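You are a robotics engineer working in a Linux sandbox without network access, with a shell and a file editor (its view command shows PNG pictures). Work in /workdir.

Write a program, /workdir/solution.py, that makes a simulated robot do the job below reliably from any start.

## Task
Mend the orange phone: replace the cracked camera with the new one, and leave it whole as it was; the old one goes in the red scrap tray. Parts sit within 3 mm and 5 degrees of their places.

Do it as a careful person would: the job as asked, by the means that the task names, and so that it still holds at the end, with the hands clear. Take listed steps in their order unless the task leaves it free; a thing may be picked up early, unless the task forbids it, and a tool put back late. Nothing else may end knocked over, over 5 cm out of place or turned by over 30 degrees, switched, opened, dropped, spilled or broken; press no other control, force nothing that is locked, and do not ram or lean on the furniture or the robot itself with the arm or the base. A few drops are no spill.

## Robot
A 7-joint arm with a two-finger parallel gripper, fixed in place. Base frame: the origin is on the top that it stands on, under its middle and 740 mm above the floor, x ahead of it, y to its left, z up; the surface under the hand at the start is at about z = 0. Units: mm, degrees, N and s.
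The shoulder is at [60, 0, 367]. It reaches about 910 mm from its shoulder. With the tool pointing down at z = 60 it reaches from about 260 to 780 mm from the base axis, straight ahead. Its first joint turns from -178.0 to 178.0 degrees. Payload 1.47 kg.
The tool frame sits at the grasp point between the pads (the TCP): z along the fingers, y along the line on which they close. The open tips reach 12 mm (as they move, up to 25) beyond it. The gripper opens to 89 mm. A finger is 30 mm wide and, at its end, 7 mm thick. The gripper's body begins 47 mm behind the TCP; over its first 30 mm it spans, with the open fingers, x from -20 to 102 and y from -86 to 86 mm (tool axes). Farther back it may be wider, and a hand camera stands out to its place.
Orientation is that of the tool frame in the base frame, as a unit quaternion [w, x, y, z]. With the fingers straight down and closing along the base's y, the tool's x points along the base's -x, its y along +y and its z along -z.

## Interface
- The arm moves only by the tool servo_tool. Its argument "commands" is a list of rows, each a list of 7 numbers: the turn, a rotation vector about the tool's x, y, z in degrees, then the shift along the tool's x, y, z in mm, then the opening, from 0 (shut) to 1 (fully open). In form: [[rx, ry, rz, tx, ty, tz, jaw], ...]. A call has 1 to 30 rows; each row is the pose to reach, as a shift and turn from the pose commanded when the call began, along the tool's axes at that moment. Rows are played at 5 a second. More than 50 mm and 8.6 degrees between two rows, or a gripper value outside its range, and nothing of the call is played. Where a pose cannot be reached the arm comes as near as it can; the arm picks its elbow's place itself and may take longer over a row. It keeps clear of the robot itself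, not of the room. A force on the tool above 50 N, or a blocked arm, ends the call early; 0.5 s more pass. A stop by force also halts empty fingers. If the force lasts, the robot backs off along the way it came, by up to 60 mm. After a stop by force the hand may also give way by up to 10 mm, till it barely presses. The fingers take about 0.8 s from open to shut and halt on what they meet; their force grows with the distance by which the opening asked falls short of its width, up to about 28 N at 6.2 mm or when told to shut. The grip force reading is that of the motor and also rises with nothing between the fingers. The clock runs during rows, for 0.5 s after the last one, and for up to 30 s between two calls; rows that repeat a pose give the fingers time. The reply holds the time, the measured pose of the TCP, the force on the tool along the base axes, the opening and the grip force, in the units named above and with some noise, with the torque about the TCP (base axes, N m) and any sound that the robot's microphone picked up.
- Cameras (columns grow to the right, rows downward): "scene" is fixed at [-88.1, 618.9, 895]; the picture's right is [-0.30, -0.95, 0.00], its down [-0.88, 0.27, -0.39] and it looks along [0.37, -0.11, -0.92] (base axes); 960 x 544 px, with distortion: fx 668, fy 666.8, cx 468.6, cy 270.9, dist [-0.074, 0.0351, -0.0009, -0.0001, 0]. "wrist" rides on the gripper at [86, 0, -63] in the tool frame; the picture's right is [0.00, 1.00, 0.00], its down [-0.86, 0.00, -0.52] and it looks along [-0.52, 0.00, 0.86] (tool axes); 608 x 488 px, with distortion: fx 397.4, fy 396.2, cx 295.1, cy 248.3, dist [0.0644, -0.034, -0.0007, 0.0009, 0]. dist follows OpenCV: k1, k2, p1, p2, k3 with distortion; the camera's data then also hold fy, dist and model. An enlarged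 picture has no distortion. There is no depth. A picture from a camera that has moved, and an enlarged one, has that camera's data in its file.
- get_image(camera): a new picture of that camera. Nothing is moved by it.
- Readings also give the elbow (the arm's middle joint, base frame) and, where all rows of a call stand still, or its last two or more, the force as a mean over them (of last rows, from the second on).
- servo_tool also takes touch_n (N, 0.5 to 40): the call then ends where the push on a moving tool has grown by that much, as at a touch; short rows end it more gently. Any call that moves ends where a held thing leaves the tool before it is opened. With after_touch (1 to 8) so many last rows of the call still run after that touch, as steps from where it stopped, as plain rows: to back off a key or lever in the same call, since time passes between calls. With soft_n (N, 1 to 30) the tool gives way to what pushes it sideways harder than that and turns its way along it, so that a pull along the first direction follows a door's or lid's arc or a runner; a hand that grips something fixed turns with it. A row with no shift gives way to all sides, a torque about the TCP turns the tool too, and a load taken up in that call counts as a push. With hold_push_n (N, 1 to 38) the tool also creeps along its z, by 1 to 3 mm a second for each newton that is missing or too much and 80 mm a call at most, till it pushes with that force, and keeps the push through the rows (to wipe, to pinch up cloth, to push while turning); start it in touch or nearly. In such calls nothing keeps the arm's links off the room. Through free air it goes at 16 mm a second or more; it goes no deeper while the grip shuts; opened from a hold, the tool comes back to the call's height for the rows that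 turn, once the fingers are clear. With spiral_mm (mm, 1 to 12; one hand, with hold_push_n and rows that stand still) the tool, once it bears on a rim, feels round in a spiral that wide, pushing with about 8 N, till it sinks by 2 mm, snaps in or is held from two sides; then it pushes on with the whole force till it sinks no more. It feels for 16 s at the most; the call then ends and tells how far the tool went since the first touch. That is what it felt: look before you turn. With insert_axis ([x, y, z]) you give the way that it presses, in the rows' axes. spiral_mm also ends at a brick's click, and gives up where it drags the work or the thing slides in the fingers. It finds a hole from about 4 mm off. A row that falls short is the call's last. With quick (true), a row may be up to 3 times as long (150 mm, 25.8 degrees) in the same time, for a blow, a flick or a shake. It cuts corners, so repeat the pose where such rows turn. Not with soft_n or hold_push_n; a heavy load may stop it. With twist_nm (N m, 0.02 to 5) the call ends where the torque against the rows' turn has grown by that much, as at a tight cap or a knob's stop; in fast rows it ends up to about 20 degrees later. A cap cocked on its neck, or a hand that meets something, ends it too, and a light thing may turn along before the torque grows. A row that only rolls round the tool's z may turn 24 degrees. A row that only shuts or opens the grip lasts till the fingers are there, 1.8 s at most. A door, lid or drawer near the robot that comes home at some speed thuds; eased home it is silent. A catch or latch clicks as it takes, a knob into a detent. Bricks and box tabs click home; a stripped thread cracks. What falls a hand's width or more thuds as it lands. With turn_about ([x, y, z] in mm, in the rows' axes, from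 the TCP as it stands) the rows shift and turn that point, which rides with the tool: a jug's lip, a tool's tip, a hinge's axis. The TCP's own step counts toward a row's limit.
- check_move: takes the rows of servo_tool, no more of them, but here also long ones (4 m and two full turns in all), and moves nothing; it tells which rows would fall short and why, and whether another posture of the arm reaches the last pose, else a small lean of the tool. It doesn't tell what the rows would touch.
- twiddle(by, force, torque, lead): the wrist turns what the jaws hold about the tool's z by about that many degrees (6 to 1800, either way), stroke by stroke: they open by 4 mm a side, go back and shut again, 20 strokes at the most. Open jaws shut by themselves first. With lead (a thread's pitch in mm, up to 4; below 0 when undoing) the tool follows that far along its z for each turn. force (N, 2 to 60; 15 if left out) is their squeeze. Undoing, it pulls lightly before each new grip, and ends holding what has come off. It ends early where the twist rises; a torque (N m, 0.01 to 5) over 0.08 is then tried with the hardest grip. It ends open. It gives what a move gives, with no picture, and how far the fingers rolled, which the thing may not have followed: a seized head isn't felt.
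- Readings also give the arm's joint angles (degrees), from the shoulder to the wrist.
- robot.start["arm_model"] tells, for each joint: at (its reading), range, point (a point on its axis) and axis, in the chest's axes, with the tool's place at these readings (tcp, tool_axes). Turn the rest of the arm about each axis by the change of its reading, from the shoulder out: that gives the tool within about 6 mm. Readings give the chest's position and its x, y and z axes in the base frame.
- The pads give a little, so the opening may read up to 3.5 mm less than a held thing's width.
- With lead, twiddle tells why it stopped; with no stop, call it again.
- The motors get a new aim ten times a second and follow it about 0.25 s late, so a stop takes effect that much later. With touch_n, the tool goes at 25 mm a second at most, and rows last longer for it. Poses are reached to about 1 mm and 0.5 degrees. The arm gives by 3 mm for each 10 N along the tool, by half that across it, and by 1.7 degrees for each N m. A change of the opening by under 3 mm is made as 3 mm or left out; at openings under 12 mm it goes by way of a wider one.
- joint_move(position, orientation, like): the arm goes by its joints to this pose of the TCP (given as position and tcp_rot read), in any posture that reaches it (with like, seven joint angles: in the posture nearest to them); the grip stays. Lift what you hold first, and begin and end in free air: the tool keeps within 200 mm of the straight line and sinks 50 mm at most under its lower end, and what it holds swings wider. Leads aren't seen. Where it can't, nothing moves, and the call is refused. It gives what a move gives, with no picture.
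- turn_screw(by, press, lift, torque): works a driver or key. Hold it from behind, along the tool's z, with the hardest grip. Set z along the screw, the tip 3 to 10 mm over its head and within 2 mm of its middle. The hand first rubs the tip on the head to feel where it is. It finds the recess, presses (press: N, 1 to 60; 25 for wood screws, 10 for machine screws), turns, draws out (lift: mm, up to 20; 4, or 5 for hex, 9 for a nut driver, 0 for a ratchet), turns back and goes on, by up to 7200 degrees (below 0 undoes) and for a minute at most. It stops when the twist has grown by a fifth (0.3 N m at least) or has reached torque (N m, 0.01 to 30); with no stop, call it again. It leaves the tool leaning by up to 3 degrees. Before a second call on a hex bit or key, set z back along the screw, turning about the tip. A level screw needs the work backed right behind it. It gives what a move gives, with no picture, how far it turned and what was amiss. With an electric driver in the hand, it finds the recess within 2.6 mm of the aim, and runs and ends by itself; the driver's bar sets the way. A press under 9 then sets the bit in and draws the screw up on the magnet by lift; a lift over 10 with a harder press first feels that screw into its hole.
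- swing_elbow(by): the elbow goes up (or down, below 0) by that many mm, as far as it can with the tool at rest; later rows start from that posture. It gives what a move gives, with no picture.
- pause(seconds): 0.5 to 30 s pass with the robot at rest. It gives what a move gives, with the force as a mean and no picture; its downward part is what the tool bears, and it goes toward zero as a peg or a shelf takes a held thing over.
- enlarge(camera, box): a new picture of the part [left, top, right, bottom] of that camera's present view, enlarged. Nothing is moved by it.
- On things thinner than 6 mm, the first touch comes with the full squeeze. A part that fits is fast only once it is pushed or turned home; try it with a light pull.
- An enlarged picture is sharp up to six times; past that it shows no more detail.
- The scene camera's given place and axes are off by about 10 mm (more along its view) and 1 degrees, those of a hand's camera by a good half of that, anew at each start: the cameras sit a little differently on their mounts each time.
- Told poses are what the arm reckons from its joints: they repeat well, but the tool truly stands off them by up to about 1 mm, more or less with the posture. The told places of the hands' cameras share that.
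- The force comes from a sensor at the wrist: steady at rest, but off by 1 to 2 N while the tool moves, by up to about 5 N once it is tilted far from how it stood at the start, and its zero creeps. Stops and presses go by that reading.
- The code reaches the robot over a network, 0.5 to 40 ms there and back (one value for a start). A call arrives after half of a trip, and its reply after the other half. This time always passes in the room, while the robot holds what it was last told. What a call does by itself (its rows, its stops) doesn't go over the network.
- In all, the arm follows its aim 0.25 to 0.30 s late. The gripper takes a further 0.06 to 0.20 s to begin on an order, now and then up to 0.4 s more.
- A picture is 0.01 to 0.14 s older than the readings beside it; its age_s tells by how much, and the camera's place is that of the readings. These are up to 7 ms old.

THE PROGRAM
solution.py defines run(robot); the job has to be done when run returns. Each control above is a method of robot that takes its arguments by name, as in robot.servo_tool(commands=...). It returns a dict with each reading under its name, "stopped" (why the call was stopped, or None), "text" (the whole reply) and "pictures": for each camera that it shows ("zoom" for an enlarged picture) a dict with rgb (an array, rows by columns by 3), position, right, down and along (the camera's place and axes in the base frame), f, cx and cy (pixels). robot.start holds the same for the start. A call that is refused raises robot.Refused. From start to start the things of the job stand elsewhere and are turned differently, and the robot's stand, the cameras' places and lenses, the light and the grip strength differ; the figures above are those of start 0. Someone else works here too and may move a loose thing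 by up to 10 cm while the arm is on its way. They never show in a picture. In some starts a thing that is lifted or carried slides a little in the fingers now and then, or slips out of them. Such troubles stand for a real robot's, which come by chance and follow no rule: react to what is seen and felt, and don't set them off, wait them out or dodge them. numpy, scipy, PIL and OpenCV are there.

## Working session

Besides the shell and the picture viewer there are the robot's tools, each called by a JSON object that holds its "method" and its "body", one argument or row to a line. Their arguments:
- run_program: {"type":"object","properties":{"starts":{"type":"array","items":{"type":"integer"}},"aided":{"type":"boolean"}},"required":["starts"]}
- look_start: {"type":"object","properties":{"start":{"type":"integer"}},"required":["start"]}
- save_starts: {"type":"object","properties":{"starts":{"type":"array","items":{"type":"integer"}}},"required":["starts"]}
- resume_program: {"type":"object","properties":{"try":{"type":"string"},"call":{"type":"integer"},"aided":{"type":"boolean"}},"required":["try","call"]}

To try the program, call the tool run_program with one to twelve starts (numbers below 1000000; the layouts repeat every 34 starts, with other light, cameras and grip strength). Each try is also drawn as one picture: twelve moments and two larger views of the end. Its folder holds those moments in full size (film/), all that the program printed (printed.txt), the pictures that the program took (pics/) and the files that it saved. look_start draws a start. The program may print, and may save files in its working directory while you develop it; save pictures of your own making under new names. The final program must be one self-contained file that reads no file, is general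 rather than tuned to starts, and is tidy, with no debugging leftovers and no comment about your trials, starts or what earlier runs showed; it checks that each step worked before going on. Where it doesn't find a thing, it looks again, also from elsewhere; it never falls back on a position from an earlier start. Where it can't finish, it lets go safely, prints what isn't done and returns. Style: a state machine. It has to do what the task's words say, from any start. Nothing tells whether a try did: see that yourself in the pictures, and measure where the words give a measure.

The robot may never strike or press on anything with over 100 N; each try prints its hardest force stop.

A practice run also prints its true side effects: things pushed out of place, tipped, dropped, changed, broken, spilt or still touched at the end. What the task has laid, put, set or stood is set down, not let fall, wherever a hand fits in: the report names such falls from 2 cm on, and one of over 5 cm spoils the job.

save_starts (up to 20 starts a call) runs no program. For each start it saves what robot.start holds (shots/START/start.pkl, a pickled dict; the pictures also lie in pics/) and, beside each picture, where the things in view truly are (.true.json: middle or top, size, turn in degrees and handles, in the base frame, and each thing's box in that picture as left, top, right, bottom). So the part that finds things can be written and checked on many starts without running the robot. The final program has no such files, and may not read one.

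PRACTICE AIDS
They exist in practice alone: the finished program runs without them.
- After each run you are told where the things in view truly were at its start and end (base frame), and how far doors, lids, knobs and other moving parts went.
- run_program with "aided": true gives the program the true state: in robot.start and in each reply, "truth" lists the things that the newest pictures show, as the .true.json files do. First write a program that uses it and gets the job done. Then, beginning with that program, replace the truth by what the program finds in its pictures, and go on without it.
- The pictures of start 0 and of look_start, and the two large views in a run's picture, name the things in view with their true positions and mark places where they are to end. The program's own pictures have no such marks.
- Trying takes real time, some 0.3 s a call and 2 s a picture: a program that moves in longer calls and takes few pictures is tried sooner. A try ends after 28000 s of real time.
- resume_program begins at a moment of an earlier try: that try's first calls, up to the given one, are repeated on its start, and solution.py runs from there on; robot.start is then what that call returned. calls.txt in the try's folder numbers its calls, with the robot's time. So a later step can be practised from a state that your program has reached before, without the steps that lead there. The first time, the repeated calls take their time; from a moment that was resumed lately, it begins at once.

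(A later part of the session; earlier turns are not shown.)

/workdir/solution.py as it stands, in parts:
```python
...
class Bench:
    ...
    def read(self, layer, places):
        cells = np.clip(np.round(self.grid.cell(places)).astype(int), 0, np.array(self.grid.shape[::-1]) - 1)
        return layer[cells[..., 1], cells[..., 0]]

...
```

View /tmp/zb.png

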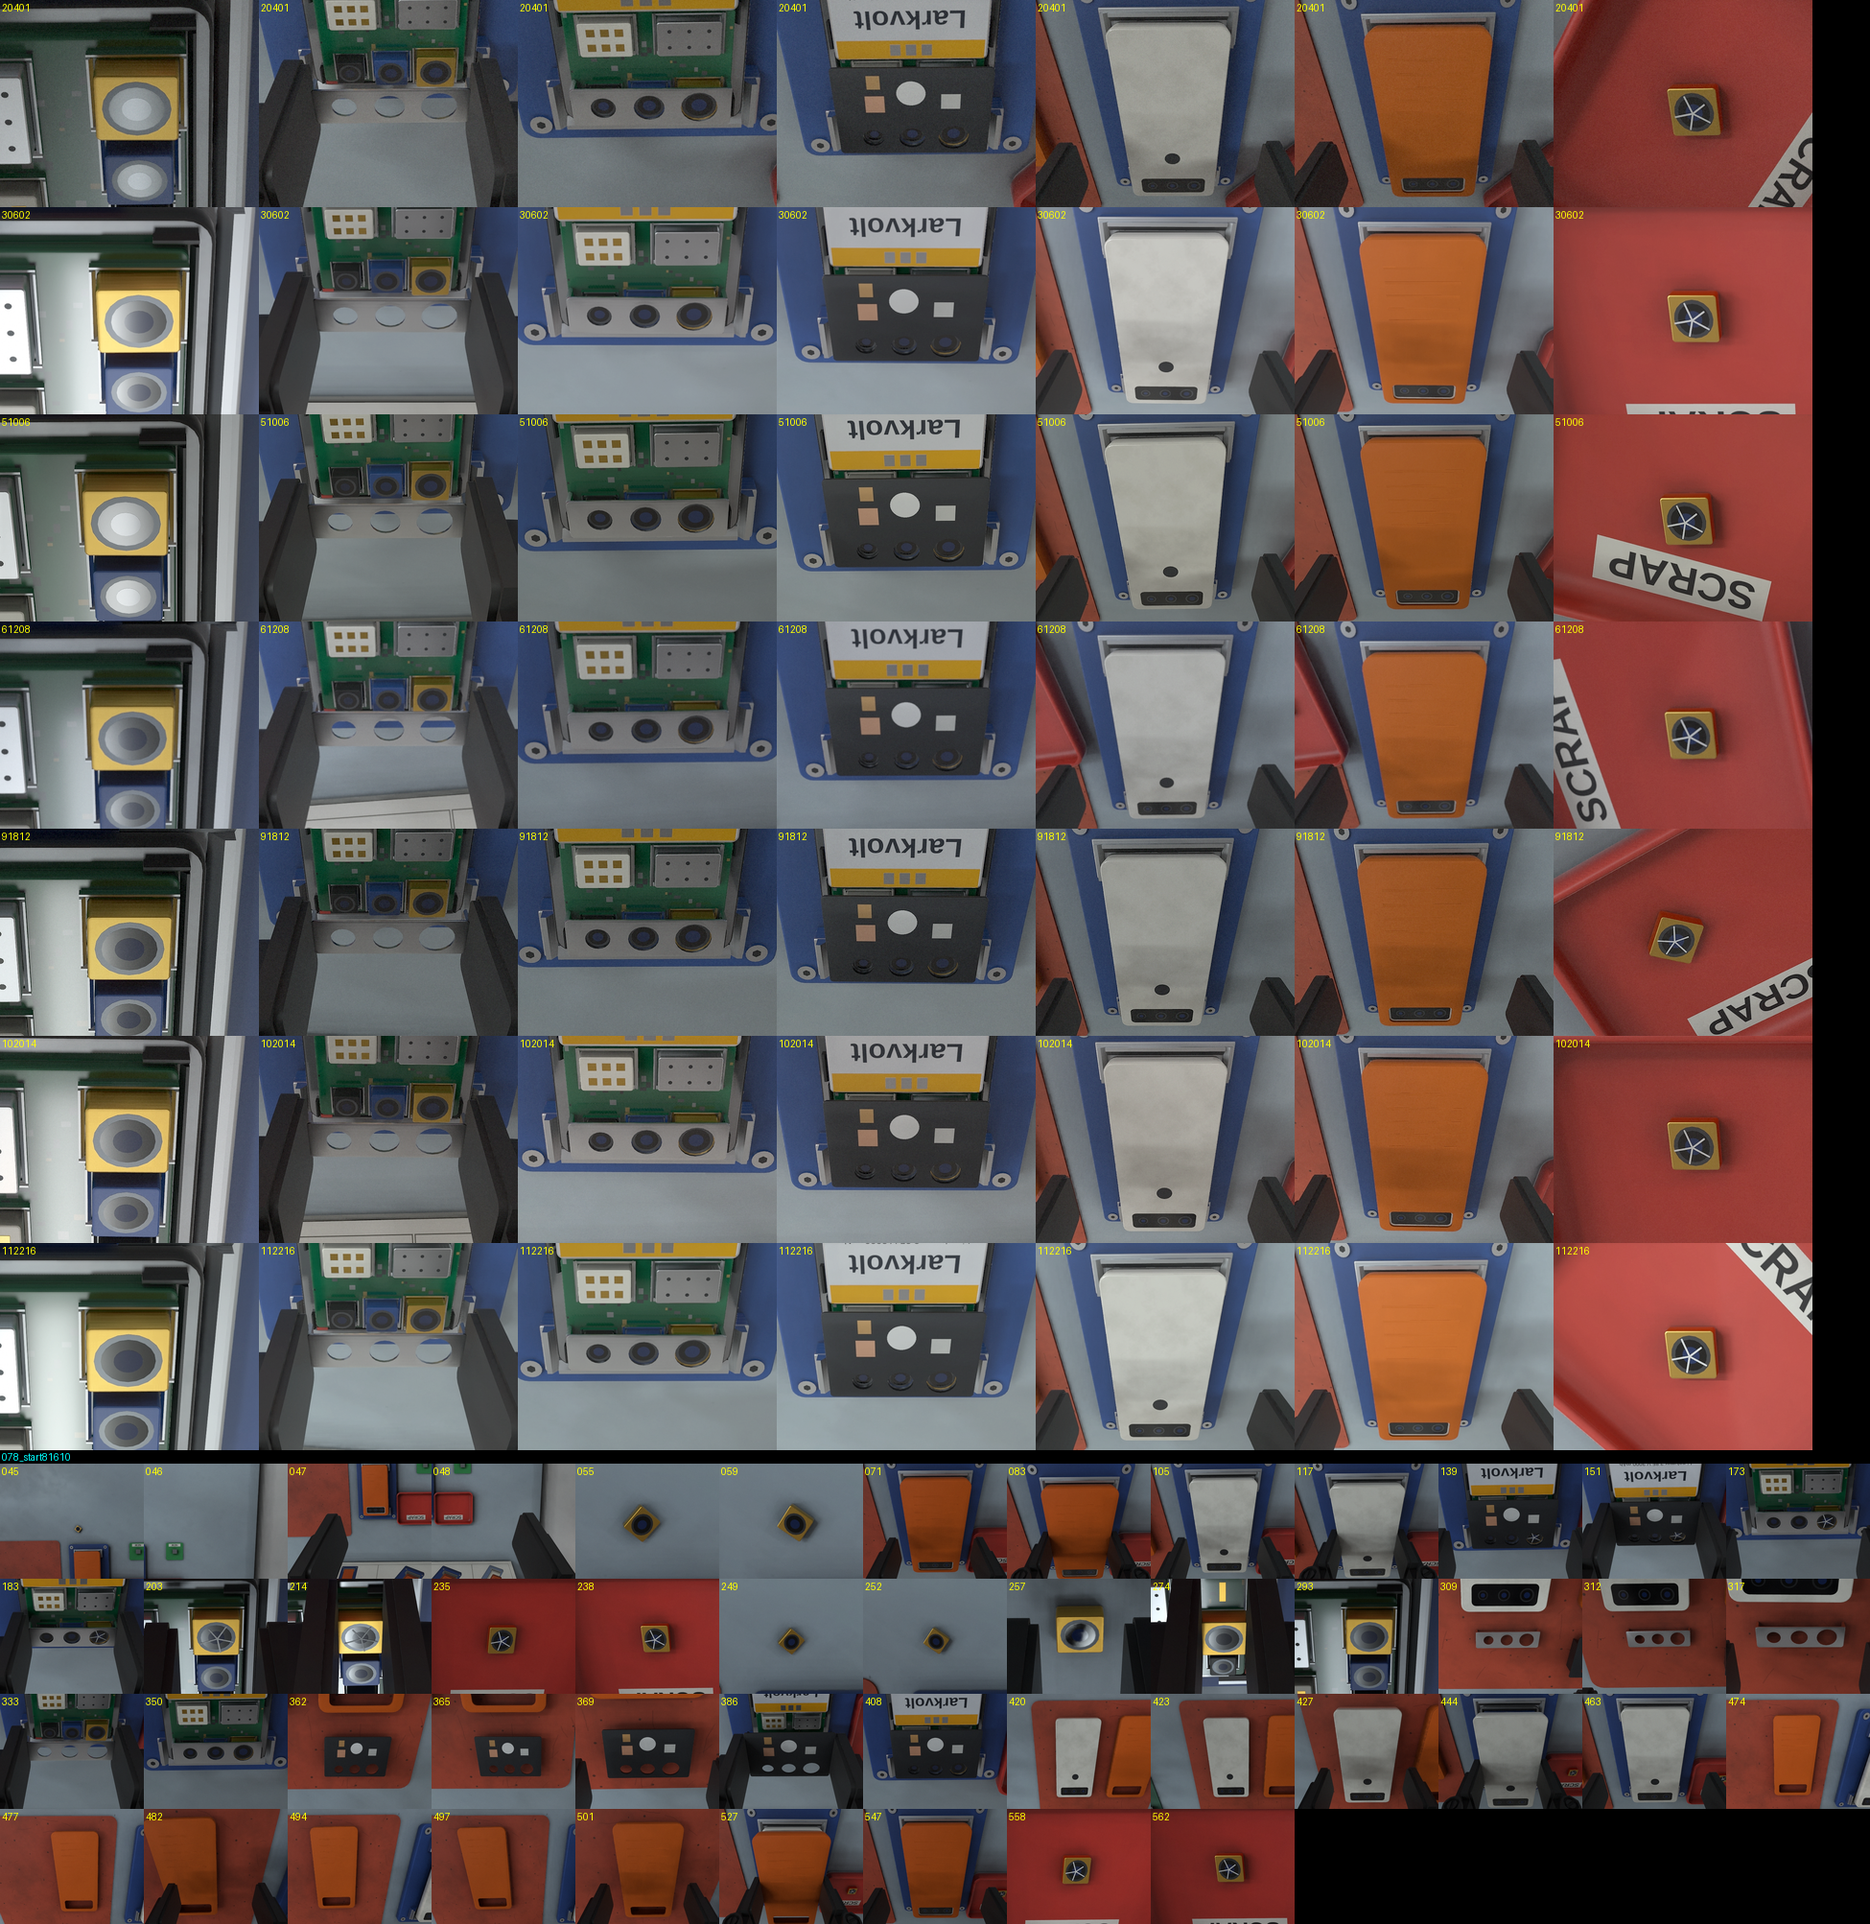

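View /tmp/ends.png

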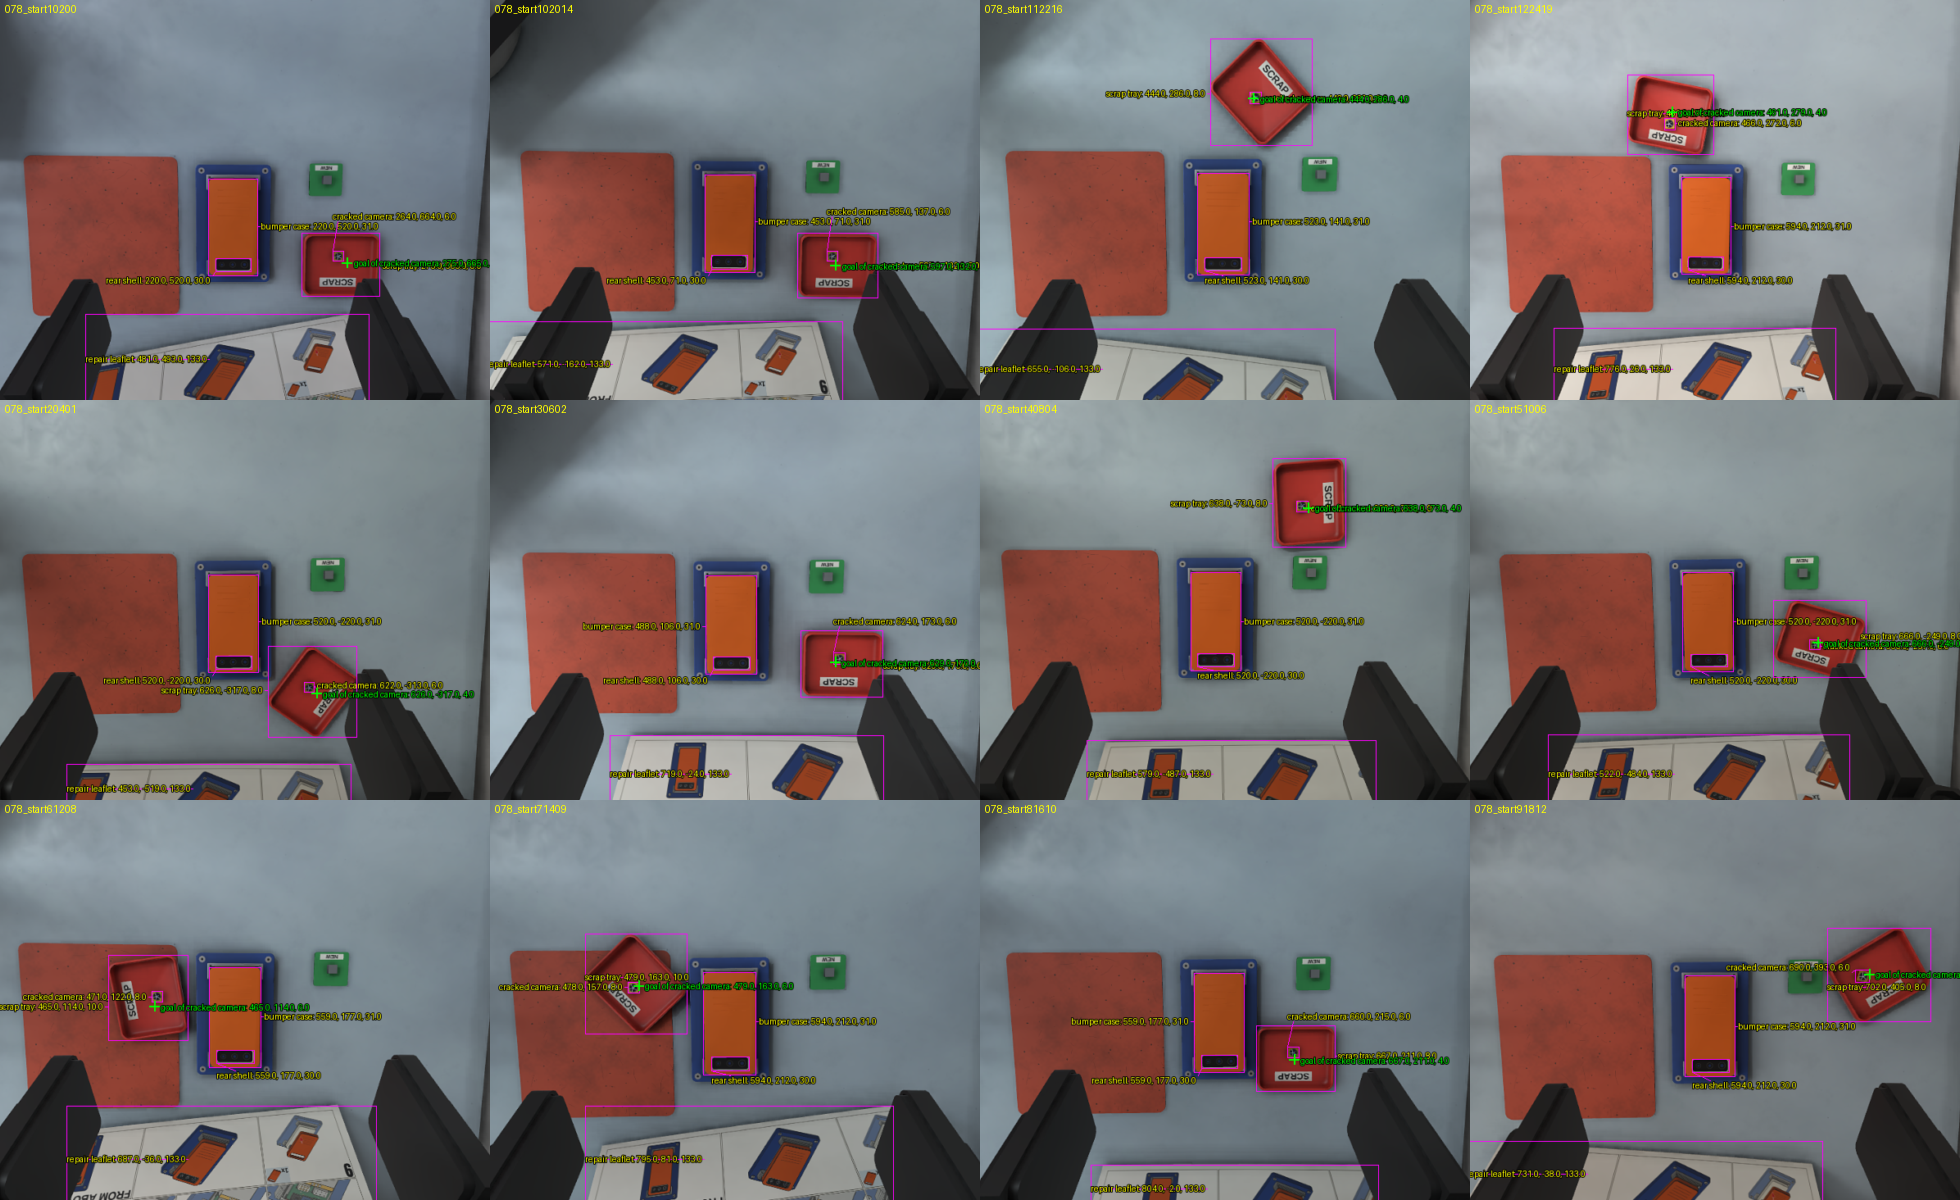

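```bash
cd /workdir && md5sum solution.py dev/solution_v10.py && wc -l solution.py && python3 -c "import ast;ast.parse(open('solution.py').read());print('parses')" && grep -nE "\bopen\(|pickle|imwrite|imread|np\.load|np\.save|\"truth\"|'truth'" solution.py; echo "grep rc: $?"
```

```text
d41300585b2097f2a3af65cabef3c0cb  solution.py
d41300585b2097f2a3af65cabef3c0cb  dev/solution_v10.py
1762 solution.py
parses
grep rc: 1
```

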